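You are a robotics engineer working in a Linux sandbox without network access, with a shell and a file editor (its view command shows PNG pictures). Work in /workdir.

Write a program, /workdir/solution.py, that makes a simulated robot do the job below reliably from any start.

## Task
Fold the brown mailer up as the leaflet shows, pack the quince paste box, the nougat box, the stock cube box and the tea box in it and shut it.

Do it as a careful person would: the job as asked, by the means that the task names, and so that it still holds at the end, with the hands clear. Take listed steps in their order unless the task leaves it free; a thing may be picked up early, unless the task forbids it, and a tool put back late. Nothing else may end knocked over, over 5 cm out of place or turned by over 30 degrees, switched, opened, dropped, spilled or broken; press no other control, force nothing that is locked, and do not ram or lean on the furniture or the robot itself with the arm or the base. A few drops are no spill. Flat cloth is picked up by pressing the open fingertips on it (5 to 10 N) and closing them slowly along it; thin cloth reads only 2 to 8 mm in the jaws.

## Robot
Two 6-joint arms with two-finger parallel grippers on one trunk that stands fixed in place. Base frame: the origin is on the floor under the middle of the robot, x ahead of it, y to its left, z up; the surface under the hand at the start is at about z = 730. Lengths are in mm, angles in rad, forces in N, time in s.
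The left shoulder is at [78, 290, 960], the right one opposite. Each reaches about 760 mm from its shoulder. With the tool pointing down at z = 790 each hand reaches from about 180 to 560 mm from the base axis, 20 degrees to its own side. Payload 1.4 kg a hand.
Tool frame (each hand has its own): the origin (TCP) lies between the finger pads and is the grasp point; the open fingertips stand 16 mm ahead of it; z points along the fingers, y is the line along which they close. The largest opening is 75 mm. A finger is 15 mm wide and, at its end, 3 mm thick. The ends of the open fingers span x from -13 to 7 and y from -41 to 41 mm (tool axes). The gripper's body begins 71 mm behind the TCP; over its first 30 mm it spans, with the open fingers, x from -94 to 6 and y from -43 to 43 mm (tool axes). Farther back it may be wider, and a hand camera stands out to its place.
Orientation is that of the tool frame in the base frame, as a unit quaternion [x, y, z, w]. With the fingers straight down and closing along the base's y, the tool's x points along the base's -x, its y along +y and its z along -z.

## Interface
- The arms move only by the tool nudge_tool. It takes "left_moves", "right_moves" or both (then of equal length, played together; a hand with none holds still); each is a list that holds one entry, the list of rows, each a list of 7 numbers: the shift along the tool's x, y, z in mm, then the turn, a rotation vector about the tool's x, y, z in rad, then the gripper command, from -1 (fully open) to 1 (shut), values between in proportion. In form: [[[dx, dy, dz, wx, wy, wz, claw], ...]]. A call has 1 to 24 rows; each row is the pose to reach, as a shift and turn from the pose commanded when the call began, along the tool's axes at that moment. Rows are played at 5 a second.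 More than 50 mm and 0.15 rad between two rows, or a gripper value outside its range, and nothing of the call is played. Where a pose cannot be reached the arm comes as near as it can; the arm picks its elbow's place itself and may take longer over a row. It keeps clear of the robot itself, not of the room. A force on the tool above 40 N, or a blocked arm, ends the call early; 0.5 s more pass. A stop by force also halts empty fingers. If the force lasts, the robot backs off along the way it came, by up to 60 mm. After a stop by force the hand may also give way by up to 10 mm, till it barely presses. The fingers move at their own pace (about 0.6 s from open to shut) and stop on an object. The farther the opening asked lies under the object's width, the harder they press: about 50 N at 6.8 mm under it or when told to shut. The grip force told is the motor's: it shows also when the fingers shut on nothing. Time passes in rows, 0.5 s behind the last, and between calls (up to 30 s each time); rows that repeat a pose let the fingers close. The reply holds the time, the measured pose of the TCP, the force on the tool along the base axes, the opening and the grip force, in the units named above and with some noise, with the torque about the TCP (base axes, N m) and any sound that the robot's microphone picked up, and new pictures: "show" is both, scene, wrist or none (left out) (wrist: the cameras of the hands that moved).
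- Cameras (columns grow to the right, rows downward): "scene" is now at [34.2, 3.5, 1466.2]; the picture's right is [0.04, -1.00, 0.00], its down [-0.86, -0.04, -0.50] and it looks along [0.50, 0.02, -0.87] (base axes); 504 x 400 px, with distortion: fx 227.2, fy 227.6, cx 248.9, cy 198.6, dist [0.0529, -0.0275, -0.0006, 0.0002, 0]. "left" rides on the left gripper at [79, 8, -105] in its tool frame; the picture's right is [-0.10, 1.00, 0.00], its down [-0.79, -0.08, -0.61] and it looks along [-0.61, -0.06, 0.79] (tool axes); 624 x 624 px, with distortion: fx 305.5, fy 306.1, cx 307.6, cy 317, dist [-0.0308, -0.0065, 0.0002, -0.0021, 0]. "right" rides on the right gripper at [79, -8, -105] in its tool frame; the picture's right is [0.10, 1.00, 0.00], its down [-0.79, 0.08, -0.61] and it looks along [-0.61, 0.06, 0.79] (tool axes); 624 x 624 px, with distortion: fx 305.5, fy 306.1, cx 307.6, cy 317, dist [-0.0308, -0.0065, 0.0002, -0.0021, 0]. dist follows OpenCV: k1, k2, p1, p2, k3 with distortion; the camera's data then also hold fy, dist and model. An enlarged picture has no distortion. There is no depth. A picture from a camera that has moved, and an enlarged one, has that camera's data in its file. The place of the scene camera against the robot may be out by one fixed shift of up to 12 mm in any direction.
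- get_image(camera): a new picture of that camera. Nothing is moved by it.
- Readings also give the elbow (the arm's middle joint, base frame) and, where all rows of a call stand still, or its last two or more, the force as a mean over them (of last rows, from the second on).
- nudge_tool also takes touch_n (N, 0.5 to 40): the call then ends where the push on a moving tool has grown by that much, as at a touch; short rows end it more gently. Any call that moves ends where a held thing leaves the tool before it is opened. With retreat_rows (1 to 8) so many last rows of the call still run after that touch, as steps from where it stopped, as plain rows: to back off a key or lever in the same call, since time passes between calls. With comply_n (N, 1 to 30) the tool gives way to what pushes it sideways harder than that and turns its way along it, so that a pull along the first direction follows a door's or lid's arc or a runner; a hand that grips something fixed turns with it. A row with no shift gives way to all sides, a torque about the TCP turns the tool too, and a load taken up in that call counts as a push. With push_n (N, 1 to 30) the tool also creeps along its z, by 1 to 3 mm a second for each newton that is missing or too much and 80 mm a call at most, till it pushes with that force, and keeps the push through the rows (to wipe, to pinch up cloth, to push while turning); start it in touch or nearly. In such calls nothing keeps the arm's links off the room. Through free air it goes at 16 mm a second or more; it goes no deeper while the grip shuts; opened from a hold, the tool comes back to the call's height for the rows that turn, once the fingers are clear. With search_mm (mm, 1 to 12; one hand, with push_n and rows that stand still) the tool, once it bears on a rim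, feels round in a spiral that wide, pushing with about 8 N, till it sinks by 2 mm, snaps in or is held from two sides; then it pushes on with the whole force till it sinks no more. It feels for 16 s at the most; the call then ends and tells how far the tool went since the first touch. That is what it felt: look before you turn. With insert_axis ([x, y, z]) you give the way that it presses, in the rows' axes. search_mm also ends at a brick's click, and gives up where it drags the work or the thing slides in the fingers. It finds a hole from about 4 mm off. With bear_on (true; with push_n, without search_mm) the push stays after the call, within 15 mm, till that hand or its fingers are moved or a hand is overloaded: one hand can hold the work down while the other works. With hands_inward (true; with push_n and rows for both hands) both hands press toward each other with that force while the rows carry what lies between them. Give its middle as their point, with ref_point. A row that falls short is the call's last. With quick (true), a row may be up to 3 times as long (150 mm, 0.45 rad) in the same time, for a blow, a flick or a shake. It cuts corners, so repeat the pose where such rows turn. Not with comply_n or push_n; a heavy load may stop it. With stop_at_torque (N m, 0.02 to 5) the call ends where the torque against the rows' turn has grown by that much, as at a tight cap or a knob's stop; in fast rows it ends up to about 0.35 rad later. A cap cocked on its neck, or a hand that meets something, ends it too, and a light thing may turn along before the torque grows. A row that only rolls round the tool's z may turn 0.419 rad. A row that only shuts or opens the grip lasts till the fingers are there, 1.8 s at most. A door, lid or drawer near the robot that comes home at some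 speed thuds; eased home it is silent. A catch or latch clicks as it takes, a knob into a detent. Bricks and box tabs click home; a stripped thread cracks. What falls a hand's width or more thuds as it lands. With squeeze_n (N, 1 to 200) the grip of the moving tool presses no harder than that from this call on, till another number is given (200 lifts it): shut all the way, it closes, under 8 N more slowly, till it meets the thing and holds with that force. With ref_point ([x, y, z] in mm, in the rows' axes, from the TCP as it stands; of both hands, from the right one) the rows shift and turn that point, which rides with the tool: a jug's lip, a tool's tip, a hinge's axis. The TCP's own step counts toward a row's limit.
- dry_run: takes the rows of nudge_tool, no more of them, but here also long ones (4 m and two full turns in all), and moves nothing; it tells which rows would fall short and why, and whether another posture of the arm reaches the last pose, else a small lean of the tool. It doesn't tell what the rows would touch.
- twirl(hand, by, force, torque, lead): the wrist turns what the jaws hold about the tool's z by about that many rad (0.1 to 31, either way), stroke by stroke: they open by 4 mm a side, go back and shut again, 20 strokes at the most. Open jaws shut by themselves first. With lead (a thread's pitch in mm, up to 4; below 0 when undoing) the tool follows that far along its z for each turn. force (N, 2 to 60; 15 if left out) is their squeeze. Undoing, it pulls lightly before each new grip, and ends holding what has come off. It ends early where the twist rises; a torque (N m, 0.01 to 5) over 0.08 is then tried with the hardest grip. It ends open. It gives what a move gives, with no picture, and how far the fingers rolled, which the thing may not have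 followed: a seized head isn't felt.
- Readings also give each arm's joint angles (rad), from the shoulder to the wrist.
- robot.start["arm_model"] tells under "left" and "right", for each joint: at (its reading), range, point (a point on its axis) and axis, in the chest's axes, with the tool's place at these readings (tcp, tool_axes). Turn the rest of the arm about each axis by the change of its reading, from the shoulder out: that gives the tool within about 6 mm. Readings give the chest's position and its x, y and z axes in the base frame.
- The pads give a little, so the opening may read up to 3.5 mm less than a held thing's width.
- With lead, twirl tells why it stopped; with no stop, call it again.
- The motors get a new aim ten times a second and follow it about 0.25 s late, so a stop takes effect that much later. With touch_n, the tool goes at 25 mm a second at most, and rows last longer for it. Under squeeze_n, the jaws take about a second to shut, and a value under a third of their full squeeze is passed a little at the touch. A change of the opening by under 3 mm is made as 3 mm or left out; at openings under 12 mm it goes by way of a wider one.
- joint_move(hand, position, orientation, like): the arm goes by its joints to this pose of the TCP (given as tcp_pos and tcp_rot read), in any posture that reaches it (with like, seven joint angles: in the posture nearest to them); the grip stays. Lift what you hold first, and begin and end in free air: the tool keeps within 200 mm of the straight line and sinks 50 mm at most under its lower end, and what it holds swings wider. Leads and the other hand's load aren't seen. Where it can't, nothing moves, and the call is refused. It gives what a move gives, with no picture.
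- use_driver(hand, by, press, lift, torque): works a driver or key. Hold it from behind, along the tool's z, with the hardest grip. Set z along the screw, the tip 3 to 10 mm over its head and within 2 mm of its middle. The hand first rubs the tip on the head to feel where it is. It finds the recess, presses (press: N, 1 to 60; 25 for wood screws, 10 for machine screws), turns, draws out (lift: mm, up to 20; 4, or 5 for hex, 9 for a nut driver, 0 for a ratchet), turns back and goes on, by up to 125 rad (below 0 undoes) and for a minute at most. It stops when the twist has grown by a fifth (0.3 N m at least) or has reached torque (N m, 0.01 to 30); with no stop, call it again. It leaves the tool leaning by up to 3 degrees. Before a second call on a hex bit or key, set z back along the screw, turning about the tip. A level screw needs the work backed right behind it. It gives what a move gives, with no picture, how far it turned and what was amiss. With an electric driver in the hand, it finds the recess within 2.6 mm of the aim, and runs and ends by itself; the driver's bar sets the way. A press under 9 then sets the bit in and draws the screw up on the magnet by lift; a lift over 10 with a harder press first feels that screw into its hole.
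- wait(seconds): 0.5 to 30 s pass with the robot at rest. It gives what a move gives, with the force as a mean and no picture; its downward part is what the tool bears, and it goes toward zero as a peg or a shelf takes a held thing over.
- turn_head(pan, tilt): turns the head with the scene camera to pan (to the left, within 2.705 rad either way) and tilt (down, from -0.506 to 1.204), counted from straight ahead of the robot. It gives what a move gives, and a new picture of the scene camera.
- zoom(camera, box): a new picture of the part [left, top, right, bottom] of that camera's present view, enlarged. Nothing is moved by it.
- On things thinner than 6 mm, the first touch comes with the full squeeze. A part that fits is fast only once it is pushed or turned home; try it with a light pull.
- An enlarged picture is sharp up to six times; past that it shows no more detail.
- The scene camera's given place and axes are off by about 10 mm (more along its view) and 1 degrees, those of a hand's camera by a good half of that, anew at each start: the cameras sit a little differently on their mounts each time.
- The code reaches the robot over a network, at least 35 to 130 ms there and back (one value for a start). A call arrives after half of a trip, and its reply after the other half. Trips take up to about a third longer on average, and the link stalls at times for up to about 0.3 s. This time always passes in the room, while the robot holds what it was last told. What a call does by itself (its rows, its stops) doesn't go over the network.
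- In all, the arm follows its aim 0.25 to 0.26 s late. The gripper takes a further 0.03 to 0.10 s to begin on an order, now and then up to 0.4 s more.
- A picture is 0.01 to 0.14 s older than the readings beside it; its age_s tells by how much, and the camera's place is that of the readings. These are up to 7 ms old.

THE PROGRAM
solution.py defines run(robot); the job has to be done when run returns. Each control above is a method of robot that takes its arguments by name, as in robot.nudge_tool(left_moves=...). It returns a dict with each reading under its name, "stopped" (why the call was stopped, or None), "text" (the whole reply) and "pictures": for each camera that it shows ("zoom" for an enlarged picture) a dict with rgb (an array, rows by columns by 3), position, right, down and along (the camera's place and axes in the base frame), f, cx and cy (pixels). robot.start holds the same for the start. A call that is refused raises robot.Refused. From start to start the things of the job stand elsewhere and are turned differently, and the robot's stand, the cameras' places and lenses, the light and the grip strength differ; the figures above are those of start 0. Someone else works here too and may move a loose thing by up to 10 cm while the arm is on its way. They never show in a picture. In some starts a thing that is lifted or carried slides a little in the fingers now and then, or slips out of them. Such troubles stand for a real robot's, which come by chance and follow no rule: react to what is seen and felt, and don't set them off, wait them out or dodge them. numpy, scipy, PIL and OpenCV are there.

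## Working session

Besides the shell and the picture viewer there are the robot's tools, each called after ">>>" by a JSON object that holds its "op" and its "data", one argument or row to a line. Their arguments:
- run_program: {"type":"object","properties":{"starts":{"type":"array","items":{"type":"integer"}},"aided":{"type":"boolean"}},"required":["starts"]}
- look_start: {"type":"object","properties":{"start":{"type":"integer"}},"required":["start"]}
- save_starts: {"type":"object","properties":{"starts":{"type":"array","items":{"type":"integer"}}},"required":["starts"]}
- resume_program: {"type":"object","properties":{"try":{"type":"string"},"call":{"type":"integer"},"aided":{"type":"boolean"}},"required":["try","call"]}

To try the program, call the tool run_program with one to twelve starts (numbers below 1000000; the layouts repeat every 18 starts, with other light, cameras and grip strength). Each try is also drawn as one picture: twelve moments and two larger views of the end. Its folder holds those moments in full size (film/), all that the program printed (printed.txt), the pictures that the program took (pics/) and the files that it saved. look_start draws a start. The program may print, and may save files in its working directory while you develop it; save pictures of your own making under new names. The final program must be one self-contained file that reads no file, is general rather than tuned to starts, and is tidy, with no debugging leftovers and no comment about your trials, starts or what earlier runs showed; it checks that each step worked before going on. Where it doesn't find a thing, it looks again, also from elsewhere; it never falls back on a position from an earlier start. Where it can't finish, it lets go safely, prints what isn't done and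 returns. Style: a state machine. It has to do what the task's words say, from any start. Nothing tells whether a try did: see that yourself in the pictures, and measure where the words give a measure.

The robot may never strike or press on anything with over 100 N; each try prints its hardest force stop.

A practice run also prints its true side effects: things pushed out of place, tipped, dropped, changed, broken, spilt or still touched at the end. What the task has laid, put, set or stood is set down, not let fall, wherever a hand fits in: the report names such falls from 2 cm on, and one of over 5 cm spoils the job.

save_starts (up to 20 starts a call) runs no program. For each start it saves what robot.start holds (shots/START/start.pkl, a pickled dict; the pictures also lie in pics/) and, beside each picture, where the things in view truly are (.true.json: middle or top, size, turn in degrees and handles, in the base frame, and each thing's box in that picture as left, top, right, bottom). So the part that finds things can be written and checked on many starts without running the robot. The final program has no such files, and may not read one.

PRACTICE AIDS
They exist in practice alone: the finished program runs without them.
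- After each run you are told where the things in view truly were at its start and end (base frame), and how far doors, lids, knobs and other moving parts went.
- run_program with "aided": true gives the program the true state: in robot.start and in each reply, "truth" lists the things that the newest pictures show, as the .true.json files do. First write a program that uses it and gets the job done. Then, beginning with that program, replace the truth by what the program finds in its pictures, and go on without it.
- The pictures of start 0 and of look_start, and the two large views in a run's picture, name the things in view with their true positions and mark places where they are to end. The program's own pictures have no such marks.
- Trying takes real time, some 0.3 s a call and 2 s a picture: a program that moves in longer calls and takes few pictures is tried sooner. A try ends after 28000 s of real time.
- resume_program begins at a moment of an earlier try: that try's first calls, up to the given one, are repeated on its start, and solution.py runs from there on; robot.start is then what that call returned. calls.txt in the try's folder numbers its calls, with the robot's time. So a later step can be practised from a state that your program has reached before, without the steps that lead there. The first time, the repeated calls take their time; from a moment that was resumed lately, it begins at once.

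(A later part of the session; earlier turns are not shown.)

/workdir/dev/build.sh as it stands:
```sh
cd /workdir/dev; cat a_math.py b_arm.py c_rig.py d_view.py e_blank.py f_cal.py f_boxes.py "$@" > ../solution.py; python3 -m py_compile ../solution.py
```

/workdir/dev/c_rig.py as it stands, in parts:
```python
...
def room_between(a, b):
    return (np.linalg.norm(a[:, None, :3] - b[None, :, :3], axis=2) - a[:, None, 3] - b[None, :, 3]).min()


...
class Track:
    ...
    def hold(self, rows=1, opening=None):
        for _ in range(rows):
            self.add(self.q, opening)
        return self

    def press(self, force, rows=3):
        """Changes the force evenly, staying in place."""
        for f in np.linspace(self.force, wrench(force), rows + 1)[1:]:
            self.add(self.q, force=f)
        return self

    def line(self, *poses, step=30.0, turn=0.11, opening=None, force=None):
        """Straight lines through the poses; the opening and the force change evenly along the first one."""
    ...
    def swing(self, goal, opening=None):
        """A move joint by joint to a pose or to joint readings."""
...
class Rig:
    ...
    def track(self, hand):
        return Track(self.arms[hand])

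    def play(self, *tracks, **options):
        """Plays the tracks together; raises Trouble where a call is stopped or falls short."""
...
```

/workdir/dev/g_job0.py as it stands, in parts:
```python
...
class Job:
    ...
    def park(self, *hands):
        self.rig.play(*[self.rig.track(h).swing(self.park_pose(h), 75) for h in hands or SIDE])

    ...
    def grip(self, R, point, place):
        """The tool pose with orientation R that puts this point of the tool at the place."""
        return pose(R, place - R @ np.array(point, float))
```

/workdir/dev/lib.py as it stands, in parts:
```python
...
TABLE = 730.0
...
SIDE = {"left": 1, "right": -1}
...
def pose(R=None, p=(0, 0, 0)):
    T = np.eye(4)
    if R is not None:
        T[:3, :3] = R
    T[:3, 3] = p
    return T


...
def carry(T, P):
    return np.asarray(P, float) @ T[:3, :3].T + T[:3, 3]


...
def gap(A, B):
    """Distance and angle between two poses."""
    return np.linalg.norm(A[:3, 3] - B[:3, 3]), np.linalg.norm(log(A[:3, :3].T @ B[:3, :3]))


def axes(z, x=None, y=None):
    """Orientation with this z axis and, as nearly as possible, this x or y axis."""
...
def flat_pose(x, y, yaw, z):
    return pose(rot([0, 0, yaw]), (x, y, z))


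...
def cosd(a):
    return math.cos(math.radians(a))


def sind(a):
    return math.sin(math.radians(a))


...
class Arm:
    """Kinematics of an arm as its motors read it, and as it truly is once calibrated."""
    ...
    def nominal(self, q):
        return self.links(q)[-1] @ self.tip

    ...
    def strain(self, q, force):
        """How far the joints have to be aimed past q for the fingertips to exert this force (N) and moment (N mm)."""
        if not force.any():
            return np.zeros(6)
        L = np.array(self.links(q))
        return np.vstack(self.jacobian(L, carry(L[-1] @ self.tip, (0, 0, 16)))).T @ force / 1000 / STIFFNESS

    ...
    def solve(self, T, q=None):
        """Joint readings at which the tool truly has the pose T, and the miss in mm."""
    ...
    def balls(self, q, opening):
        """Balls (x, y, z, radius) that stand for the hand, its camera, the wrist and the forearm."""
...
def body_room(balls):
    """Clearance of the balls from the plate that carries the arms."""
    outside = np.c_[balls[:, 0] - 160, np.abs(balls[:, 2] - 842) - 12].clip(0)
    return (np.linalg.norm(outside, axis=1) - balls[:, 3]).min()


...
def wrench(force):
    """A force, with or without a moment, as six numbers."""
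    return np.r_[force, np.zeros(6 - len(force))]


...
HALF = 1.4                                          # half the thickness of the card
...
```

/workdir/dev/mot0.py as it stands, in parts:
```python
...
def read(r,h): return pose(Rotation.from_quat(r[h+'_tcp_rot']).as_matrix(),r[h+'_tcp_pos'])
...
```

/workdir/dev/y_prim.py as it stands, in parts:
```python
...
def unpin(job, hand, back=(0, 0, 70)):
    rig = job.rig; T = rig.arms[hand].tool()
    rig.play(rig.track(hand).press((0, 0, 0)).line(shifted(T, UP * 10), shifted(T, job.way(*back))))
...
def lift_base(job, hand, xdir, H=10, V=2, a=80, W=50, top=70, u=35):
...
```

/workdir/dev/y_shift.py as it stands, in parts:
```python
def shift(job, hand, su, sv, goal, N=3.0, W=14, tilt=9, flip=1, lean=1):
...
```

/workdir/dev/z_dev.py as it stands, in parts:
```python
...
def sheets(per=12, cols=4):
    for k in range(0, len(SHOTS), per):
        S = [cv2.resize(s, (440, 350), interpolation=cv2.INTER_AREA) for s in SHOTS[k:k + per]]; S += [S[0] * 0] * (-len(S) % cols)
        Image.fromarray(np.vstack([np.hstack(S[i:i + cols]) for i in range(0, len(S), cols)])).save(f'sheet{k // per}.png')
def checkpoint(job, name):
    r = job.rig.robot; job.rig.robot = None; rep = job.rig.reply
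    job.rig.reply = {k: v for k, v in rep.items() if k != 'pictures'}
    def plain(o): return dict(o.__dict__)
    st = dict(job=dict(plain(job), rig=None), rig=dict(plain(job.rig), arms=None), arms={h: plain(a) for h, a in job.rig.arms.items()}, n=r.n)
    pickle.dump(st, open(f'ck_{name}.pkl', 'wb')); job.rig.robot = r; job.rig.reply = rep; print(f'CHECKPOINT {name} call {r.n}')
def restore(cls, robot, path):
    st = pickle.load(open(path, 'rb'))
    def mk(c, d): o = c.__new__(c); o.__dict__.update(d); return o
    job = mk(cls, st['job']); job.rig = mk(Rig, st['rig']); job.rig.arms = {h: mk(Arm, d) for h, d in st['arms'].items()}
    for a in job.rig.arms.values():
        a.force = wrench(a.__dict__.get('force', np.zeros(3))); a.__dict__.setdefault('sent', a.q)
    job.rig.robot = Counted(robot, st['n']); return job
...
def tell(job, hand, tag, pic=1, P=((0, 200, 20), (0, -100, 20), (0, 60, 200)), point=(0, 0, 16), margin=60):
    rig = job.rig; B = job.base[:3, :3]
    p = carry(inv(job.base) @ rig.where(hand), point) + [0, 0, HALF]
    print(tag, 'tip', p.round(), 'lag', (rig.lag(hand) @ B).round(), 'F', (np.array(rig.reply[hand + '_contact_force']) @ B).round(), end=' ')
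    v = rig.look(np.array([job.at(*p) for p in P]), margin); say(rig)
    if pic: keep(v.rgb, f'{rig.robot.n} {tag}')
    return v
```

```bash
cd /workdir/dev; cat > r1.py <<'E'
from lib import *
import pickle
np.set_printoptions(precision=1, suppress=True, linewidth=190)
st=pickle.load(open('/workdir/shots/11/start.pkl','rb')); A={h:Arm(h,st) for h in SIDE}
def G(base,be,al,lean=0,u=0):
    at=lambda u,v,w: carry(base,(u,v,w-HALF)); way=lambda *a: base[:3,:3]@np.array(a,float)
    d=np.array([0,-cosd(al),sind(al)]); P=np.array([u,56.5-113*cosd(be),HALF+113*sind(be)])+24*d
    R=axes(way(*(-d*cosd(lean)-np.array([sind(lean),0,0]))),x=way(1,0,0))
    return pose(R,at(*P)-16*R[:,2])
for lean in (25,32):
  for x in (380,440,500,540):
    for y,psi in ((75,-90),(150,-90),(75,-105),(150,-105)):
        base=flat_pose(x,y,math.radians(psi-90),TABLE+HALF)
        out=[];room=[]
        for be,al in ((22,22),(60,60),(100,100),(120,120),(138,138),(138,125),(0,60),(0,90),(0,112)):
            q,m=A['left'].solve(G(base,be,al,lean)); out.append(f'{m:4.0f}'); b=A['left'].balls(q,30); room.append((body_room(b),(b[:,2]-b[:,3]).min()-TABLE))
        way=lambda *a: base[:3,:3]@np.array(a,float)
        R=axes(way(-.2,-cosd(38),-sind(38)),x=way(1,0,0)); q,m=A['right'].solve(pose(R,carry(base,(0,78,2))-16*R[:,2]))
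        print(lean,x,y,psi,*out,'pin',round(m),np.min(room,0))
E
python3 r1.py
```

```text
25 380 75 -90    0    0    0   46  113   69    0    0    0 pin 0 [81.  16.8]
25 380 150 -90    0    0    0    0  100    8    0    0    0 pin 0 [81.5 16.2]
25 380 75 -105    0    0    0    0   80   30    0    0    0 pin 0 [44.4 17.2]
25 380 150 -105    0    0    0    0    0    0    0    0    0 pin 0 [40.  16.7]
25 440 75 -90    0    0    0   44  101   62    0    0    0 pin 0 [114.1  18.1]
25 440 150 -90    0    0    0    0   81   30    0    0    0 pin 0 [127.3  17.6]
25 440 75 -105    0    0    0    0   59   20    0    0    0 pin 0 [89.  18.7]
25 440 150 -105    0    0    0    0    0    0    0    0    0 pin 0 [95.3 18.2]
25 500 75 -90    0    0    0   57  111   82    0    0    0 pin 0 [124.3  19.8]
25 500 150 -90    0    0    0   19   72   39    0    0    0 pin 0 [138.4  19.2]
25 500 75 -105    0    0    0   18   60   38    0    0    0 pin 0 [110.1  20.5]
25 500 150 -105    0    0    0    0   14    0    0    0    0 pin 0 [134.8  20. ]
25 540 75 -90    0    0   26   83  129  108    0    0    0 pin 0 [131.5  21. ]
25 540 150 -90    0    0    0   39   84   62    0    0    0 pin 0 [145.3  20.5]
25 540 75 -105    0    0    0   43   78   65    0    0    0 pin 0 [117.9  21.9]
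25 540 150 -105    0    0    0    0   28    6    0    0    0 pin 0 [134.3  21.4]
32 380 75 -90    0    0    0   25   98   52    0    0    0 pin 0 [57.9 16.8]
32 380 150 -90    0    0    0    0   47    0    0    0    0 pin 0 [74.6 16.2]
32 380 75 -105    0    0    0    0   42    0    0    0    0 pin 0 [40.1 17.1]
32 380 150 -105    0    0    0    0    0    0    0    0    0 pin 0 [30.2 16.5]
32 440 75 -90    0    0    0   23   83   45    0    0    0 pin 0 [106.7  18.1]
32 440 150 -90    0    0    0    0   56    0    0    0    0 pin 0 [119.4  17.5]
32 440 75 -105    0    0    0    0   26    0    0    0    0 pin 0 [83.  18.6]
32 440 150 -105    0    0    0    0    0    0    0    0    0 pin 0 [87.8 18. ]
32 500 75 -90    0    0    0   44   94   71    0    0    0 pin 0 [116.9  19.7]
32 500 150 -90    0    0    0    0   50   25    0    0    0 pin 0 [133.   19.1]
32 500 75 -105    0    0    0    0   43   19    0    0    0 pin 0 [105.9  20.3]
32 500 150 -105    0    0    0    0    0    0    0    0    0 pin 0 [147.3  19.8]
32 540 75 -90    0    0    0   74  116  100    0    0    0 pin 0 [124.2  20.9]
32 540 150 -90    0    0    0   22   68   50    0    0    0 pin 0 [140.2  20.3]
32 540 75 -105    0    0    0   14   64   37    0    0    0 pin 0 [113.9  21.6]
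32 540 150 -105    0    0    0    0    0    0    0    0    0 pin 0 [151.5  21.1]
```

```bash
cd /workdir/dev; cat > y_roll.py <<'E'
def pin2(job, hand, u, v, pitch, N, H=0, lean=0.2):
    rig, at, way = job.rig, job.at, job.way
    R = axes(way(-lean, -cosd(pitch), -sind(pitch)), x=way(1, 0, 0))
    P = lambda w: job.grip(R, (0, 0, 16), at(u, v, w))
    rig.play(rig.track(hand).swing(P(70), 0).line(P(12), step=15).hold(1).line(P(4), step=3).press(way(0, -H, -N)).hold(1))
def hold_front(job, be, al, lean=27, u=0, r=24):
    d = np.array([0, -cosd(al), sind(al)]); P = np.array([u, 56.5 - 113 * cosd(be), HALF + 113 * sind(be)]) + r * d
    R = axes(job.way(*(-d * cosd(lean) - np.array([sind(lean), 0, 0]))), x=job.way(1, 0, 0))
    return job.grip(R, (0, 0, 16), job.at(*P))
def load_front(job, al, fv, fw, M=0, r=24):
    F = np.array([0, fv, fw]); m = np.cross(-r * np.array([0, -cosd(al), sind(al)]), F) + np.array([-M, 0, 0])
    return np.r_[job.way(*F), job.way(*m)]
E
cat > x19.py <<'E'
def run(robot):
    job = restore(Job, robot, '/workdir/runs/025_start11/ck_side.pkl'); rig = job.rig
    try:
        at, way = job.at, job.way
        P = lambda x, y, psi: flat_pose(x, y, math.radians(psi - 90), TABLE + HALF)
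        shift(job, 'left', 1, -1, P(400, 160, -110))
        checkpoint(job, 'side')
        pin2(job, 'right', 25, 78, 40, 20, 4)
        lift_base(job, 'left', (1, 0, 0))
        checkpoint(job, 'lifted')
        rig.play(rig.track('left').line(hold_front(job, 24, 24, r=75), opening=36).hold(1)); tell(job, 'left', 'before')
        rig.play(rig.track('left').line(hold_front(job, 22, 22), step=12).hold(1)); tell(job, 'left', 'in')
        rig.play(rig.track('left').hold(4, 0)); tell(job, 'left', 'shut'); print(rig.reply['left_gripper_width'], rig.reply['left_finger_force'])
        checkpoint(job, 'pinched')
        def roll(t, be):
            H = 2 + 6 * be / 138; V = 2.7
            return t.line(hold_front(job, be, be), step=12, force=load_front(job, be, H * cosd(be) + V * sind(be), V * cosd(be) - H * sind(be)))
        for goal in (50, 80, 110):
            t = rig.track('left')
            for be in (goal - 20, goal - 10, goal): roll(t, be)
            rig.play(t.hold(1)); tell(job, 'left', f'roll{goal}', goal != 80)
        unpin(job, 'right', (0, 140, 60)); job.park('right')
        for be in (120, 130, 138, 143):
            rig.play(roll(rig.track('left'), be).hold(1)); tell(job, 'left', f'roll{be}', be == 143)
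        t = rig.track('left')
        for be in (130, 120, 110, 100, 90, 80):
            f = (be - 80) / 60; t.line(hold_front(job, be, be), step=12, force=load_front(job, be, f * (8 * cosd(be) + 2 * sind(be)), f * (2 * cosd(be) - 8 * sind(be))))
        rig.play(t.hold(1)); tell(job, 'left', 'back')
        for goal in (50, 20, 0):
            t = rig.track('left')
            for be in (goal + 20, goal + 10, goal):
                M = min(300, (80 - be) * 13); t.line(hold_front(job, be, 80), step=12, force=load_front(job, 80, 0, -2 - M / 113 / max(cosd(be), .5), M))
            rig.play(t.hold(1)); tell(job, 'left', f'down{goal}', goal != 20)
        checkpoint(job, 'down')
        for al in (100, 112, 120):
            rig.play(rig.track('left').line(hold_front(job, 0, al), force=load_front(job, al, 0, -6, 300)).hold(1)); tell(job, 'left', f'front{al}', al == 120)
        rig.play(rig.track('left').line(hold_front(job, 0, 90), force=load_front(job, 90, 0, -6, 130)).hold(1)); tell(job, 'left', f'front90')
        checkpoint(job, 'up')
    finally:
        sheets()
E
sh build.sh g_job0.py z_dev.py y_shift.py y_prim.py y_roll.py x19.py
```

```text
(no output)
```

>>> {"op": "resume_program", "data": {
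  "try": "025_start11",
  "call": 43,
  "aided": true
}}

```text
start 11: the program crashed; ended at 158 s after 8 calls; force stops 0; side effects: ob box back is still touched; picture: runs/034_start11/film.png
truly, at the start (base frame, mm): brown mailer middle [392.0, 9.0, 731.0], turned -80.0 degrees; quince paste box middle [584.0, 423.0, 739.0], turned 153.0 degrees; brown mailer inside top [396.0, 10.0, 733.0], turned -80.0 degrees; nougat box middle [426.0, -305.0, 739.0], turned -129.0 degrees; stock cube box middle [591.0, 259.0, 739.0], turned -99.0 degrees; tea box middle [580.0, -180.0, 739.0], turned -139.0 degrees; brown mailer left inner wall middle [360.0, 197.0, 731.0], turned to 0.0 degrees (shut 90.0, open 0.0); brown mailer left wall top middle [365.0, 166.0, 731.0], turned to 0.0 degrees (shut 90.0, open 0.0); brown mailer left outer wall middle [370.0, 135.0, 731.0], turned to -0.0 degrees (shut 90.0, open 0.0); brown mailer left front ear middle [289.0, 113.0, 731.0], turned to -0.0 degrees (shut 90.0, open 0.0); brown mailer left back ear middle [454.0, 142.0, 731.0], turned to 0.0 degrees (shut 90.0, open 0.0); brown mailer right front ear middle [330.0, -123.0, 731.0], turned to -0.0 degrees (shut 90.0, open 0.0); brown mailer front wall middle [309.0, -5.0, 731.0], turned to 0.0 degrees (shut 90.0, open 0.0); brown mailer right outer wall middle [414.0, -116.0, 731.0], turned to -0.0 degrees (shut 90.0, open 0.0); brown mailer left lid wing middle [541.0, 145.0, 731.0], turned to 0.0 degrees (shut 90.0, open 0.0); brown mailer right wall top middle [419.0, -147.0, 731.0], turned to 0.0 degrees (shut 90.0, open 0.0)
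truly, at the end (base frame, mm): brown mailer middle [399.0, 159.0, 731.0], turned 166.0 degrees; quince paste box middle [462.0, 429.0, 739.0], turned -180.0 degrees; brown mailer inside top [398.0, 155.0, 733.0], turned 166.0 degrees; nougat box middle [328.0, -437.0, 739.0], turned 180.0 degrees; stock cube box middle [323.0, 429.0, 739.0], turned 180.0 degrees; tea box middle [472.0, -438.0, 739.0], turned -180.0 degrees; brown mailer back wall middle [378.0, 76.0, 731.0], turned to -0.1 degrees (shut 90.0, open 0.0); brown mailer lid middle [359.0, -5.0, 731.0], turned to 0.0 degrees (shut 90.0, open 0.0); brown mailer right back ear middle [262.0, 106.0, 732.0], turned to 0.1 degrees (shut 90.0, open 0.0); brown mailer right lid wing middle [254.0, 20.0, 732.0], turned to 0.1 degrees (shut 90.0, open 0.0); brown mailer right outer wall middle [275.0, 189.0, 732.0], turned to -0.0 degrees (shut 90.0, open 0.0); brown mailer left back ear middle [495.0, 49.0, 732.0], turned to 0.8 degrees (shut 90.0, open 0.0); brown mailer left lid wing middle [463.0, -31.0, 732.0], turned to 0.9 degrees (shut 90.0, open 0.0); brown mailer right wall top middle [244.0, 196.0, 732.0], turned to 0.0 degrees (shut 90.0, open 0.0); brown mailer tuck flap middle [340.0, -82.0, 731.0], turned to -0.0 degrees (shut 90.0, open 0.0); brown mailer front wall middle [419.0, 241.0, 731.0], turned to 0.1 degrees (shut 90.0, open 0.0)
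truly, parts that move: brown mailer left inner wall turns from 90 (shut) to 0 (open) degrees: 0 at the start, 0 to 0 on the way, 0 at the end; brown mailer left wall top turns from 90 (shut) to 0 (open) degrees: 0 at the start, 0 to 0 on the way, 0 at the end; brown mailer left outer wall turns from 90 (shut) to 0 (open) degrees: -0 at the start, -0 to -0 on the way, -0 at the end; brown mailer left front ear turns from 90 (shut) to 0 (open) degrees: -0 at the start, -0 to -0 on the way, 0 at the end; brown mailer left back ear turns from 90 (shut) to 0 (open) degrees: 0 at the start, 0 to 0.8 on the way, 0.8 at the end; brown mailer right front ear turns from 90 (shut) to 0 (open) degrees: -0 at the start, -0 to -0 on the way, 0 at the end; brown mailer front wall turns from 90 (shut) to 0 (open) degrees: 0 at the start, 0 to 0.1 on the way, 0.1 at the end; brown mailer right outer wall turns from 90 (shut) to 0 (open) degrees: -0 at the start, -0 to 0.1 on the way, -0 at the end
[49] after [402.0, 159.0, 732.0] 166.0 0 
goal [400. 160.] 160.00000000000003 got [406.6 160.3] 165.55918714255262 0.9435483870967742
CHECKPOINT side call 49
   <51> stops so far: 1 | stopped in row 10 (right hand): the arm was blocked; the commanded pose is now the measured one
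Traceback (most recent call last):
  File "solution.py", line 913, in run
    pin2(job, 'right', 25, 78, 40, 20, 4)
    ~~~~^^^^^^^^^^^^^^^^^^^^^^^^^^^^^^^^^
  File "solution.py", line 898, in pin2
    rig.play(rig.track(hand).swing(P(70), 0).line(P(12), step=15).hold(1).line(P(4), step=3).press(way(0, -H, -N)).hold(1))
    ~~~~~~~~^^^^^^^^^^^^^^^^^^^^^^^^^^^^^^^^^^^^^^^^^^^^^^^^^^^^^^^^^^^^^^^^^^^^^^^^^^^^^^^^^^^^^^^^^^^^^^^^^^^^^^^^^^^^^^^
  File "solution.py", line 352, in play
    raise Trouble(f"a move was cut short: {self.reply['stopped'] or short[0]}")
<run_path>.Trouble: a move was cut short: stopped in row 10 (right hand): the arm was blocked; the commanded pose is now the measured one
```

View /workdir/runs/034_start11/film.png

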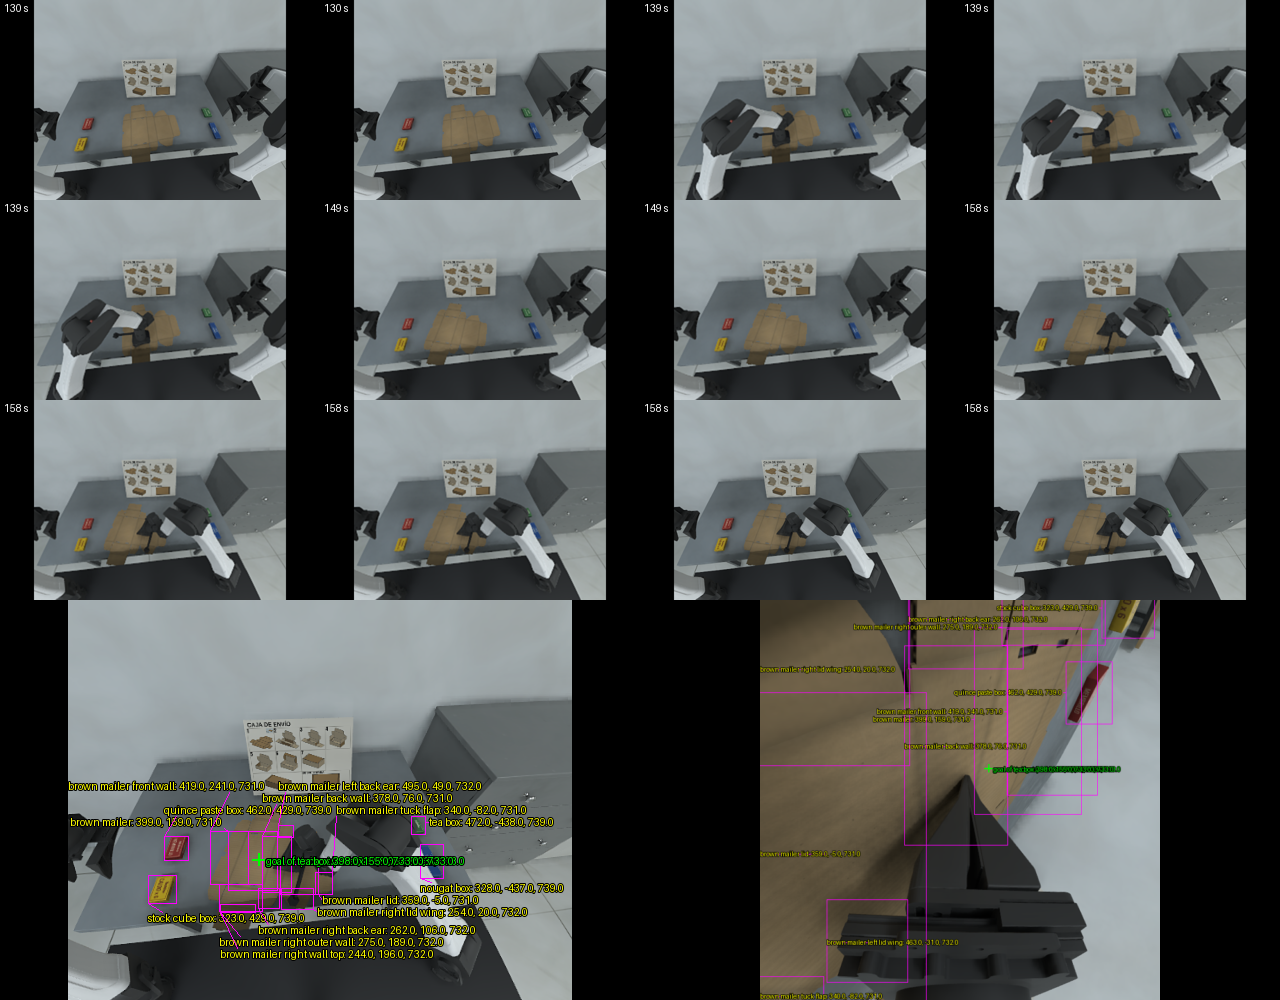

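```bash
cd /workdir/dev; cat ../runs/034_start11/calls.txt | tail -5 | cut -c1-300; cat > r2.py <<'E'
from lib import *
import pickle
np.set_printoptions(precision=1, suppress=True, linewidth=190)
st=pickle.load(open('/workdir/shots/11/start.pkl','rb')); A={h:Arm(h,st) for h in SIDE}
def t(hand,base,z,p,F):
    way=lambda *a: base[:3,:3]@np.array(a,float); a=A[hand]
    R=axes(way(*z),x=way(1,0,0)); q,m=a.solve(pose(R,carry(base,p)-16*R[:,2]))
    s=a.strain(q,wrench(way(*F))); print(np.degrees(s),np.round(gap(a.nominal(q),a.nominal(q+s)),3))
b0=flat_pose(381,75,math.radians(-176),731.4); b1=flat_pose(406,160,math.radians(165.5),731.4)
t('right',b0,(0,-cosd(45),-sind(45)),(35,78,2),(0,-4,-20))
t('left',b0,(0,cosd(40),-sind(40)),(0,-30,2),(0,4,-20))
t('right',b1,(-.2,-cosd(40),-sind(40)),(25,78,2),(0,-4,-20))
t('right',b1,(0,-cosd(45),-sind(45)),(25,78,2),(0,-4,-17))
E
python3 r2.py; grep -h "blocked" ../runs/*/printed.txt | sort | uniq -c | head
```

```text
47 144.9 s nudge_tool
48 149.1 s nudge_tool
49 149.2 s zoom
50 154.7 s nudge_tool
51 157.8 s nudge_tool
[ 0.9  5.1  2.2  2.6 12.4 -2.9] [79.1  0.3]
[ 0.9  4.6  1.7  0.1 14.  -3.3] [69.5  0.3]
[ 0.6  6.2  3.  17.1  5.3 -3.3] [145.9   0.5]
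[ 0.6  5.2  2.4  9.2  7.7 -2.4] [100.5   0.3]
      1    <51> stops so far: 1 | stopped in row 10 (right hand): the arm was blocked; the commanded pose is now the measured one
      1 <run_path>.Trouble: a move was cut short: stopped in row 10 (right hand): the arm was blocked; the commanded pose is now the measured one
```

```bash
cd /workdir/dev; python3 - <<'E'
s=open('x19.py').read()
s=s.replace("025_start11/ck_side","034_start11/ck_side").replace("""        shift(job, 'left', 1, -1, P(400, 160, -110))
        checkpoint(job, 'side')
""","").replace("pin2(job, 'right', 25, 78, 40, 20, 4)","pin2(job, 'right', 25, 73, 48, 16, 5, lean=0)").replace("for goal in (50, 80, 110)","for goal in (45, 75, 105)").replace("goal != 80","goal != 75").replace("for be in (120, 130, 138, 143)","for be in (115, 128, 138, 143)")
open('x19.py','w').write(s)
E
sh build.sh g_job0.py z_dev.py y_shift.py y_prim.py y_roll.py x19.py
```

```text
(no output)
```

>>> {"op": "resume_program", "data": {
  "try": "034_start11",
  "call": 49,
  "aided": true
}}

```text
start 11: the program crashed; ended at 191 s after 32 calls; force stops 0; side effects: ob box front is still touched; ob box back is still touched; picture: runs/035_start11/film.png
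truly, at the start (base frame, mm): brown mailer middle [392.0, 9.0, 731.0], turned -80.0 degrees; quince paste box middle [584.0, 423.0, 739.0], turned 153.0 degrees; brown mailer inside top [396.0, 10.0, 733.0], turned -80.0 degrees; nougat box middle [426.0, -305.0, 739.0], turned -129.0 degrees; stock cube box middle [591.0, 259.0, 739.0], turned -99.0 degrees; tea box middle [580.0, -180.0, 739.0], turned -139.0 degrees; brown mailer left inner wall middle [360.0, 197.0, 731.0], turned to 0.0 degrees (shut 90.0, open 0.0); brown mailer left wall top middle [365.0, 166.0, 731.0], turned to 0.0 degrees (shut 90.0, open 0.0); brown mailer left outer wall middle [370.0, 135.0, 731.0], turned to -0.0 degrees (shut 90.0, open 0.0); brown mailer left front ear middle [289.0, 113.0, 731.0], turned to -0.0 degrees (shut 90.0, open 0.0); brown mailer left back ear middle [454.0, 142.0, 731.0], turned to 0.0 degrees (shut 90.0, open 0.0); brown mailer right front ear middle [330.0, -123.0, 731.0], turned to -0.0 degrees (shut 90.0, open 0.0); brown mailer front wall middle [309.0, -5.0, 731.0], turned to 0.0 degrees (shut 90.0, open 0.0); brown mailer right outer wall middle [414.0, -116.0, 731.0], turned to -0.0 degrees (shut 90.0, open 0.0); brown mailer left lid wing middle [541.0, 145.0, 731.0], turned to 0.0 degrees (shut 90.0, open 0.0); brown mailer right wall top middle [419.0, -147.0, 731.0], turned to 0.0 degrees (shut 90.0, open 0.0)
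truly, at the end (base frame, mm): brown mailer middle [385.0, 90.0, 787.0], turned 166.0 degrees; quince paste box middle [462.0, 429.0, 739.0], turned -180.0 degrees; brown mailer inside top [385.0, 89.0, 782.0], turned 166.0 degrees; nougat box middle [328.0, -437.0, 739.0], turned 180.0 degrees; stock cube box middle [323.0, 429.0, 739.0], turned 180.0 degrees; tea box middle [472.0, -438.0, 739.0], turned -180.0 degrees; brown mailer front wall middle [379.0, 69.0, 869.0], turned to -0.0 degrees (shut 90.0, open 0.0); brown mailer back wall middle [381.0, 76.0, 732.0], turned to 104.2 degrees (shut 90.0, open 0.0); brown mailer lid middle [361.0, -5.0, 732.0], turned to 0.5 degrees (shut 90.0, open 0.0); brown mailer right back ear middle [265.0, 106.0, 732.0], turned to 1.2 degrees (shut 90.0, open 0.0); brown mailer right outer wall middle [261.0, 120.0, 786.0], turned to 1.6 degrees (shut 90.0, open 0.0); brown mailer right front ear middle [263.0, 98.0, 868.0], turned to 0.0 degrees (shut 90.0, open 0.0); brown mailer right lid wing middle [256.0, 20.0, 732.0], turned to 0.1 degrees (shut 90.0, open 0.0); brown mailer left front ear middle [496.0, 40.0, 868.0], turned to 0.0 degrees (shut 90.0, open 0.0); brown mailer right wall top middle [230.0, 127.0, 786.0], turned to 0.0 degrees (shut 90.0, open 0.0); brown mailer left back ear middle [498.0, 48.0, 732.0], turned to 1.0 degrees (shut 90.0, open 0.0)
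truly, parts that move: brown mailer left inner wall turns from 90 (shut) to 0 (open) degrees: 0 at the start, 0 to 0 on the way, 0 at the end; brown mailer left wall top turns from 90 (shut) to 0 (open) degrees: 0 at the start, 0 to 0 on the way, 0 at the end; brown mailer left outer wall turns from 90 (shut) to 0 (open) degrees: -0 at the start, -0 to -0 on the way, -0 at the end; brown mailer left front ear turns from 90 (shut) to 0 (open) degrees: -0 at the start, -0 to -0 on the way, 0 at the end; brown mailer left back ear turns from 90 (shut) to 0 (open) degrees: 0 at the start, -2.4 to 1 on the way, 1 at the end; brown mailer right front ear turns from 90 (shut) to 0 (open) degrees: -0 at the start, -0 to -0 on the way, 0 at the end; brown mailer front wall turns from 90 (shut) to 0 (open) degrees: 0 at the start, -2.9 to 10.8 on the way, -0 at the end; brown mailer right outer wall turns from 90 (shut) to 0 (open) degrees: -0 at the start, -0 to 3.8 on the way, 1.6 at the end
6 front=7 Router=3
lift40.0 tip [ 34. -72. 106.] lag [-1. -2. -2.] F [-0. -9.  3.] [60]  [399.0, 148.0, 764.0] 166.0 35 back=35 front=7 Router=3
lift50.0 tip [ 34. -54. 126.] lag [-1. -4. -2.] F [-0. -8.  4.] [62]  [397.0, 143.0, 771.0] 166.0 44 back=44 front=7 Router=3
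lift60.0 tip [ 34. -34. 142.] lag [-1. -7. -3.] F [ 1. -7.  5.] [64]  [396.0, 137.0, 777.0] 166.0 52 back=52 front=10 Router=3
lift70.0 tip [ 34. -15. 154.] lag [ -1. -14.  -4.] F [ 0. -7.  8.] [66]  [395.0, 131.0, 781.0] 166.0 59 back=59 front=11 Router=3
rel tip [  38. -130.  154.] lag [ 3. -2. -2.] F [ 0.  1. -1.] [68]  [401.0, 155.0, 751.0] 166.0 20 back=20 Router=3
CHECKPOINT lifted call 68
before tip [  -1. -115.   79.] lag [-1.  0.  1.] F [1. 2. 3.] [70]  [401.0, 155.0, 751.0] 166.0 20 back=20 Router=3
in tip [  2. -71.  52.] lag [ 2. -1. -0.] F [-1. -3. -2.] [72]  [401.0, 156.0, 751.0] 166.0 20 back=20 Router=3
shut tip [  2. -71.  52.] lag [ 2. -1. -1.] F [-1. -1. -1.] [74]  [401.0, 155.0, 751.0] 166.0 21 back=21 Router=3
2.2 53.1
CHECKPOINT pinched call 74
roll45 tip [  2. -37. 102.] lag [2. 3. 4.] F [-2. -6.  2.] [76]  [397.0, 142.0, 773.0] 166.0 46 back=46 front=-3 Router=4
roll75 tip [  3.  20. 137.] lag [ 3. -1.  3.] F [ 1. -5.  5.] [78]  [392.0, 120.0, 788.0] 166.0 73 back=72 front=3 Lbe=-2 Rbe=-3 Router=3
roll105 tip [  3.  94. 135.] lag [3. 2. 1.] F [ 1. -1.  9.] [80]  [385.0, 90.0, 787.0] 166.0 105 back=104 Router=2
   <81> right hand out of reach, approached as far as the arm can: row 2 (row 2: the arm would meet the other arm; short by 17.0 mm and 0.052 rad)
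Traceback (most recent call last):
  File "solution.py", line 925, in run
    unpin(job, 'right', (0, 140, 60)); job.park('right')
    ~~~~~^^^^^^^^^^^^^^^^^^^^^^^^^^^^
  File "solution.py", line 856, in unpin
    rig.play(rig.track(hand).press((0, 0, 0)).line(shifted(T, UP * 10), shifted(T, job.way(*back))))
    ~~~~~~~~^^^^^^^^^^^^^^^^^^^^^^^^^^^^^^^^^^^^^^^^^^^^^^^^^^^^^^^^^^^^^^^^^^^^^^^^^^^^^^^^^^^^^^^^
  File "solution.py", line 352, in play
    raise Trouble(f"a move was cut short: {self.reply['stopped'] or short[0]}")
<run_path>.Trouble: a move was cut short: right hand out of reach, approached as far as the arm can: row 2 (row 2: the arm would meet the other arm; short by 17.0 mm and 0.052 rad)
```

View /workdir/runs/035_start11/sheet0.png

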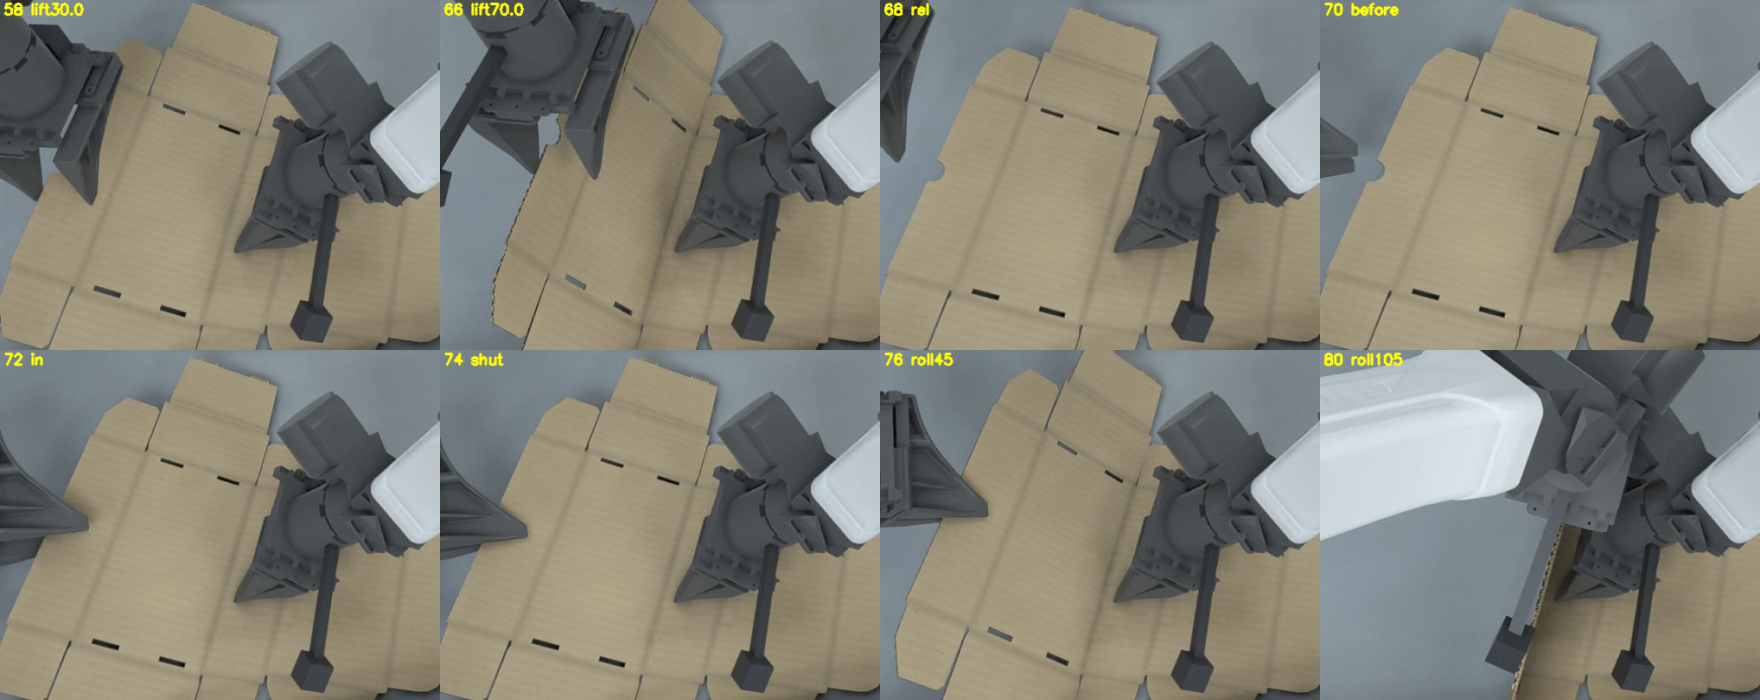

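```bash
cd /workdir/dev; python3 - <<'E'
s=open('x19.py').read()
a=s.index("        pin2("); b=s.index("        def roll")
s=s[:a]+s[b:]
s=s.replace("034_start11/ck_side","035_start11/ck_pinched").replace("for goal in (45, 75, 105)","for goal in (45, 72, 92)").replace("goal != 75","goal == 92").replace("H = 2 + 6 * be / 138","H = min(10, be / 9, 10 - (be - 110) / 10)").replace("for be in (115, 128, 138, 143)","for be in (102, 115, 128, 138, 144)").replace("be == 143","be == 144")
s=s.replace("        unpin(job, 'right', (0, 140, 60))","        print('room', room_between(*[a.balls(a.q, 0) for a in rig.arms.values()]))\n        unpin(job, 'right', (0, 140, 30))")
open('x19.py','w').write(s)
E
sh build.sh g_job0.py z_dev.py y_shift.py y_prim.py y_roll.py x19.py
```

```text
(no output)
```

>>> {"op": "resume_program", "data": {
  "try": "035_start11",
  "call": 74,
  "aided": true
}}

```text
start 11: the program crashed; ended at 202 s after 16 calls; force stops 0; side effects: ob box front is still touched; picture: runs/036_start11/film.png
truly, at the start (base frame, mm): brown mailer middle [392.0, 9.0, 731.0], turned -80.0 degrees; quince paste box middle [584.0, 423.0, 739.0], turned 153.0 degrees; brown mailer inside top [396.0, 10.0, 733.0], turned -80.0 degrees; nougat box middle [426.0, -305.0, 739.0], turned -129.0 degrees; stock cube box middle [591.0, 259.0, 739.0], turned -99.0 degrees; tea box middle [580.0, -180.0, 739.0], turned -139.0 degrees; brown mailer left inner wall middle [360.0, 197.0, 731.0], turned to 0.0 degrees (shut 90.0, open 0.0); brown mailer left wall top middle [365.0, 166.0, 731.0], turned to 0.0 degrees (shut 90.0, open 0.0); brown mailer left outer wall middle [370.0, 135.0, 731.0], turned to -0.0 degrees (shut 90.0, open 0.0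); brown mailer left front ear middle [289.0, 113.0, 731.0], turned to -0.0 degrees (shut 90.0, open 0.0); brown mailer left back ear middle [454.0, 142.0, 731.0], turned to 0.0 degrees (shut 90.0, open 0.0); brown mailer right front ear middle [330.0, -123.0, 731.0], turned to -0.0 degrees (shut 90.0, open 0.0); brown mailer front wall middle [309.0, -5.0, 731.0], turned to 0.0 degrees (shut 90.0, open 0.0); brown mailer right outer wall middle [414.0, -116.0, 731.0], turned to -0.0 degrees (shut 90.0, open 0.0); brown mailer left lid wing middle [541.0, 145.0, 731.0], turned to 0.0 degrees (shut 90.0, open 0.0); brown mailer right wall top middle [419.0, -147.0, 731.0], turned to 0.0 degrees (shut 90.0, open 0.0)
truly, at the end (base frame, mm): brown mailer middle [381.0, 75.0, 771.0], turned 166.0 degrees; quince paste box middle [462.0, 429.0, 739.0], turned -180.0 degrees; brown mailer inside top [382.0, 78.0, 768.0], turned 166.0 degrees; nougat box middle [328.0, -437.0, 739.0], turned 180.0 degrees; stock cube box middle [323.0, 429.0, 739.0], turned 180.0 degrees; tea box middle [472.0, -438.0, 739.0], turned -180.0 degrees; brown mailer front wall middle [365.0, 12.0, 825.0], turned to -1.1 degrees (shut 90.0, open 0.0); brown mailer lid middle [365.0, 10.0, 732.0], turned to 4.4 degrees (shut 90.0, open 0.0); brown mailer right front ear middle [249.0, 41.0, 824.0], turned to 0.0 degrees (shut 90.0, open 0.0); brown mailer tuck flap middle [345.0, -68.0, 732.0], turned to -0.0 degrees (shut 90.0, open 0.0); brown mailer left front ear middle [482.0, -16.0, 824.0], turned to 0.0 degrees (shut 90.0, open 0.0); brown mailer back wall middle [385.0, 90.0, 734.0], turned to 136.7 degrees (shut 90.0, open 0.0); brown mailer right lid wing middle [260.0, 35.0, 732.0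], turned to 0.1 degrees (shut 90.0, open 0.0); brown mailer right outer wall middle [258.0, 106.0, 772.0], turned to -0.6 degrees (shut 90.0, open 0.0); brown mailer left lid wing middle [469.0, -17.0, 732.0], turned to 0.7 degrees (shut 90.0, open 0.0); brown mailer left outer wall middle [504.0, 45.0, 772.0], turned to -0.8 degrees (shut 90.0, open 0.0)
truly, parts that move: brown mailer left inner wall turns from 90 (shut) to 0 (open) degrees: 0 at the start, 0 to 0 on the way, 0 at the end; brown mailer left wall top turns from 90 (shut) to 0 (open) degrees: 0 at the start, 0 to 0 on the way, 0 at the end; brown mailer left outer wall turns from 90 (shut) to 0 (open) degrees: -0 at the start, -0.8 to 1.1 on the way, -0.8 at the end; brown mailer left front ear turns from 90 (shut) to 0 (open) degrees: -0 at the start, -0 to -0 on the way, 0 at the end; brown mailer left back ear turns from 90 (shut) to 0 (open) degrees: 0 at the start, -2.2 to 0.9 on the way, 0.9 at the end; brown mailer right front ear turns from 90 (shut) to 0 (open) degrees: -0 at the start, -0 to -0 on the way, 0 at the end; brown mailer front wall turns from 90 (shut) to 0 (open) degrees: 0 at the start, -5.3 to 10.8 on the way, -1.1 at the end; brown mailer right outer wall turns from 90 (shut) to 0 (open) degrees: -0 at the start, -0.6 to 4.1 on the way, -0.6 at the end
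roll45 tip [  2. -36. 103.] lag [2. 4. 4.] F [-1. -7.  3.] [76]  [397.0, 141.0, 773.0] 166.0 47 back=47 front=-3 Router=4
roll72 tip [  4.  12. 133.] lag [ 4. -2.  2.] F [-0. -6.  7.] [78]  [393.0, 124.0, 786.0] 166.0 69 back=69 front=4 Lbe=-2 Rbe=-2 Router=4
roll92 tip [  5.  63. 139.] lag [4. 2. 1.] F [ 2. -2. 12.] [80]  [387.0, 102.0, 788.0] 166.0 91 back=91 front=1 Rbe=2
room 32.98685092669439
roll102 tip [  4.  90. 136.] lag [4. 5. 0.] F [ 2.  0. 10.] [84]  [385.0, 91.0, 787.0] 166.0 103 back=102 Rbe=1
roll115 tip [  3. 119. 124.] lag [ 3.  5. -2.] F [2. 0. 9.] [86]  [382.0, 78.0, 782.0] 165.0 117 back=117 front=-3 Rbe=1
roll128 tip [  3. 136. 101.] lag [ 3. -5. -9.] F [ 3. -3.  4.] [88]  [382.0, 80.0, 772.0] 166.0 134 back=134 front=-5
roll138 tip [  3. 149.  91.] lag [ 2. -9. -2.] F [ 1. -1.  5.] [90]  [381.0, 75.0, 771.0] 166.0 141 back=137 lid=4
Traceback (most recent call last):
  File "solution.py", line 921, in run
    rig.play(roll(rig.track('left'), be).hold(1)); tell(job, 'left', f'roll{be}', be == 144)
             ~~~~^^^^^^^^^^^^^^^^^^^^^^^
  File "solution.py", line 913, in roll
    return t.line(hold_front(job, be, be), step=12, force=load_front(job, be, H * cosd(be) + V * sind(be), V * cosd(be) - H * sind(be)))
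           ~~~~~~^^^^^^^^^^^^^^^^^^^^^^^^^^^^^^^^^^^^^^^^^^^^^^^^^^^^^^^^^^^^^^^^^^^^^^^^^^^^^^^^^^^^^^^^^^^^^^^^^^^^^^^^^^^^^^^^^^^^^^^
  File "solution.py", line 301, in line
    raise Trouble(f"the {self.arm.hand} hand cannot reach {B[:3, 3].round()}")
<run_path>.Trouble: the left hand cannot reach [355. -11. 820.]
```

View /workdir/runs/036_start11/sheet0.png

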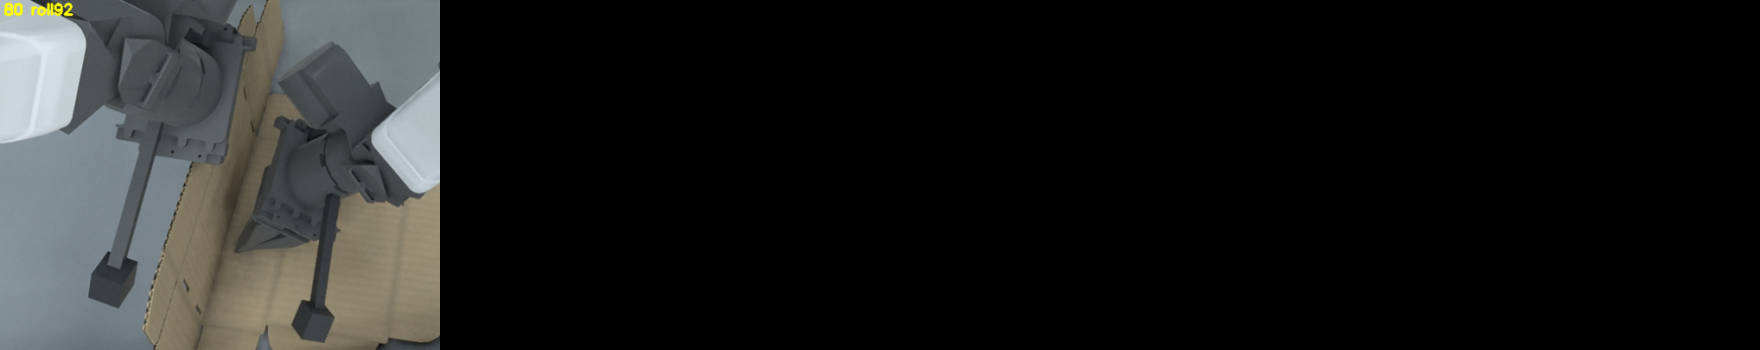

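```bash
cd /workdir/dev; python3 - <<'E'
s=open('x19.py').read()
s=s.replace("for be in (102, 115, 128, 138, 144)","for be in (102, 115, 128, 138)").replace("be == 144","be == 138")
s=s.replace("rig.play(roll(rig.track('left'), be).hold(1)); tell(job, 'left', f'roll{be}', be == 138)","rig.play(roll(rig.track('left'), be).hold(1))\n        rig.play(rig.track('left').press(load_front(job, 138, -4, -13)).hold(1)); tell(job, 'left', 'press')")
s=s.replace("; tell(job, 'left', f'roll{goal}', goal == 92)","")
open('x19.py','w').write(s)
E
sh build.sh g_job0.py z_dev.py y_shift.py y_prim.py y_roll.py x19.py
```

```text
(no output)
```

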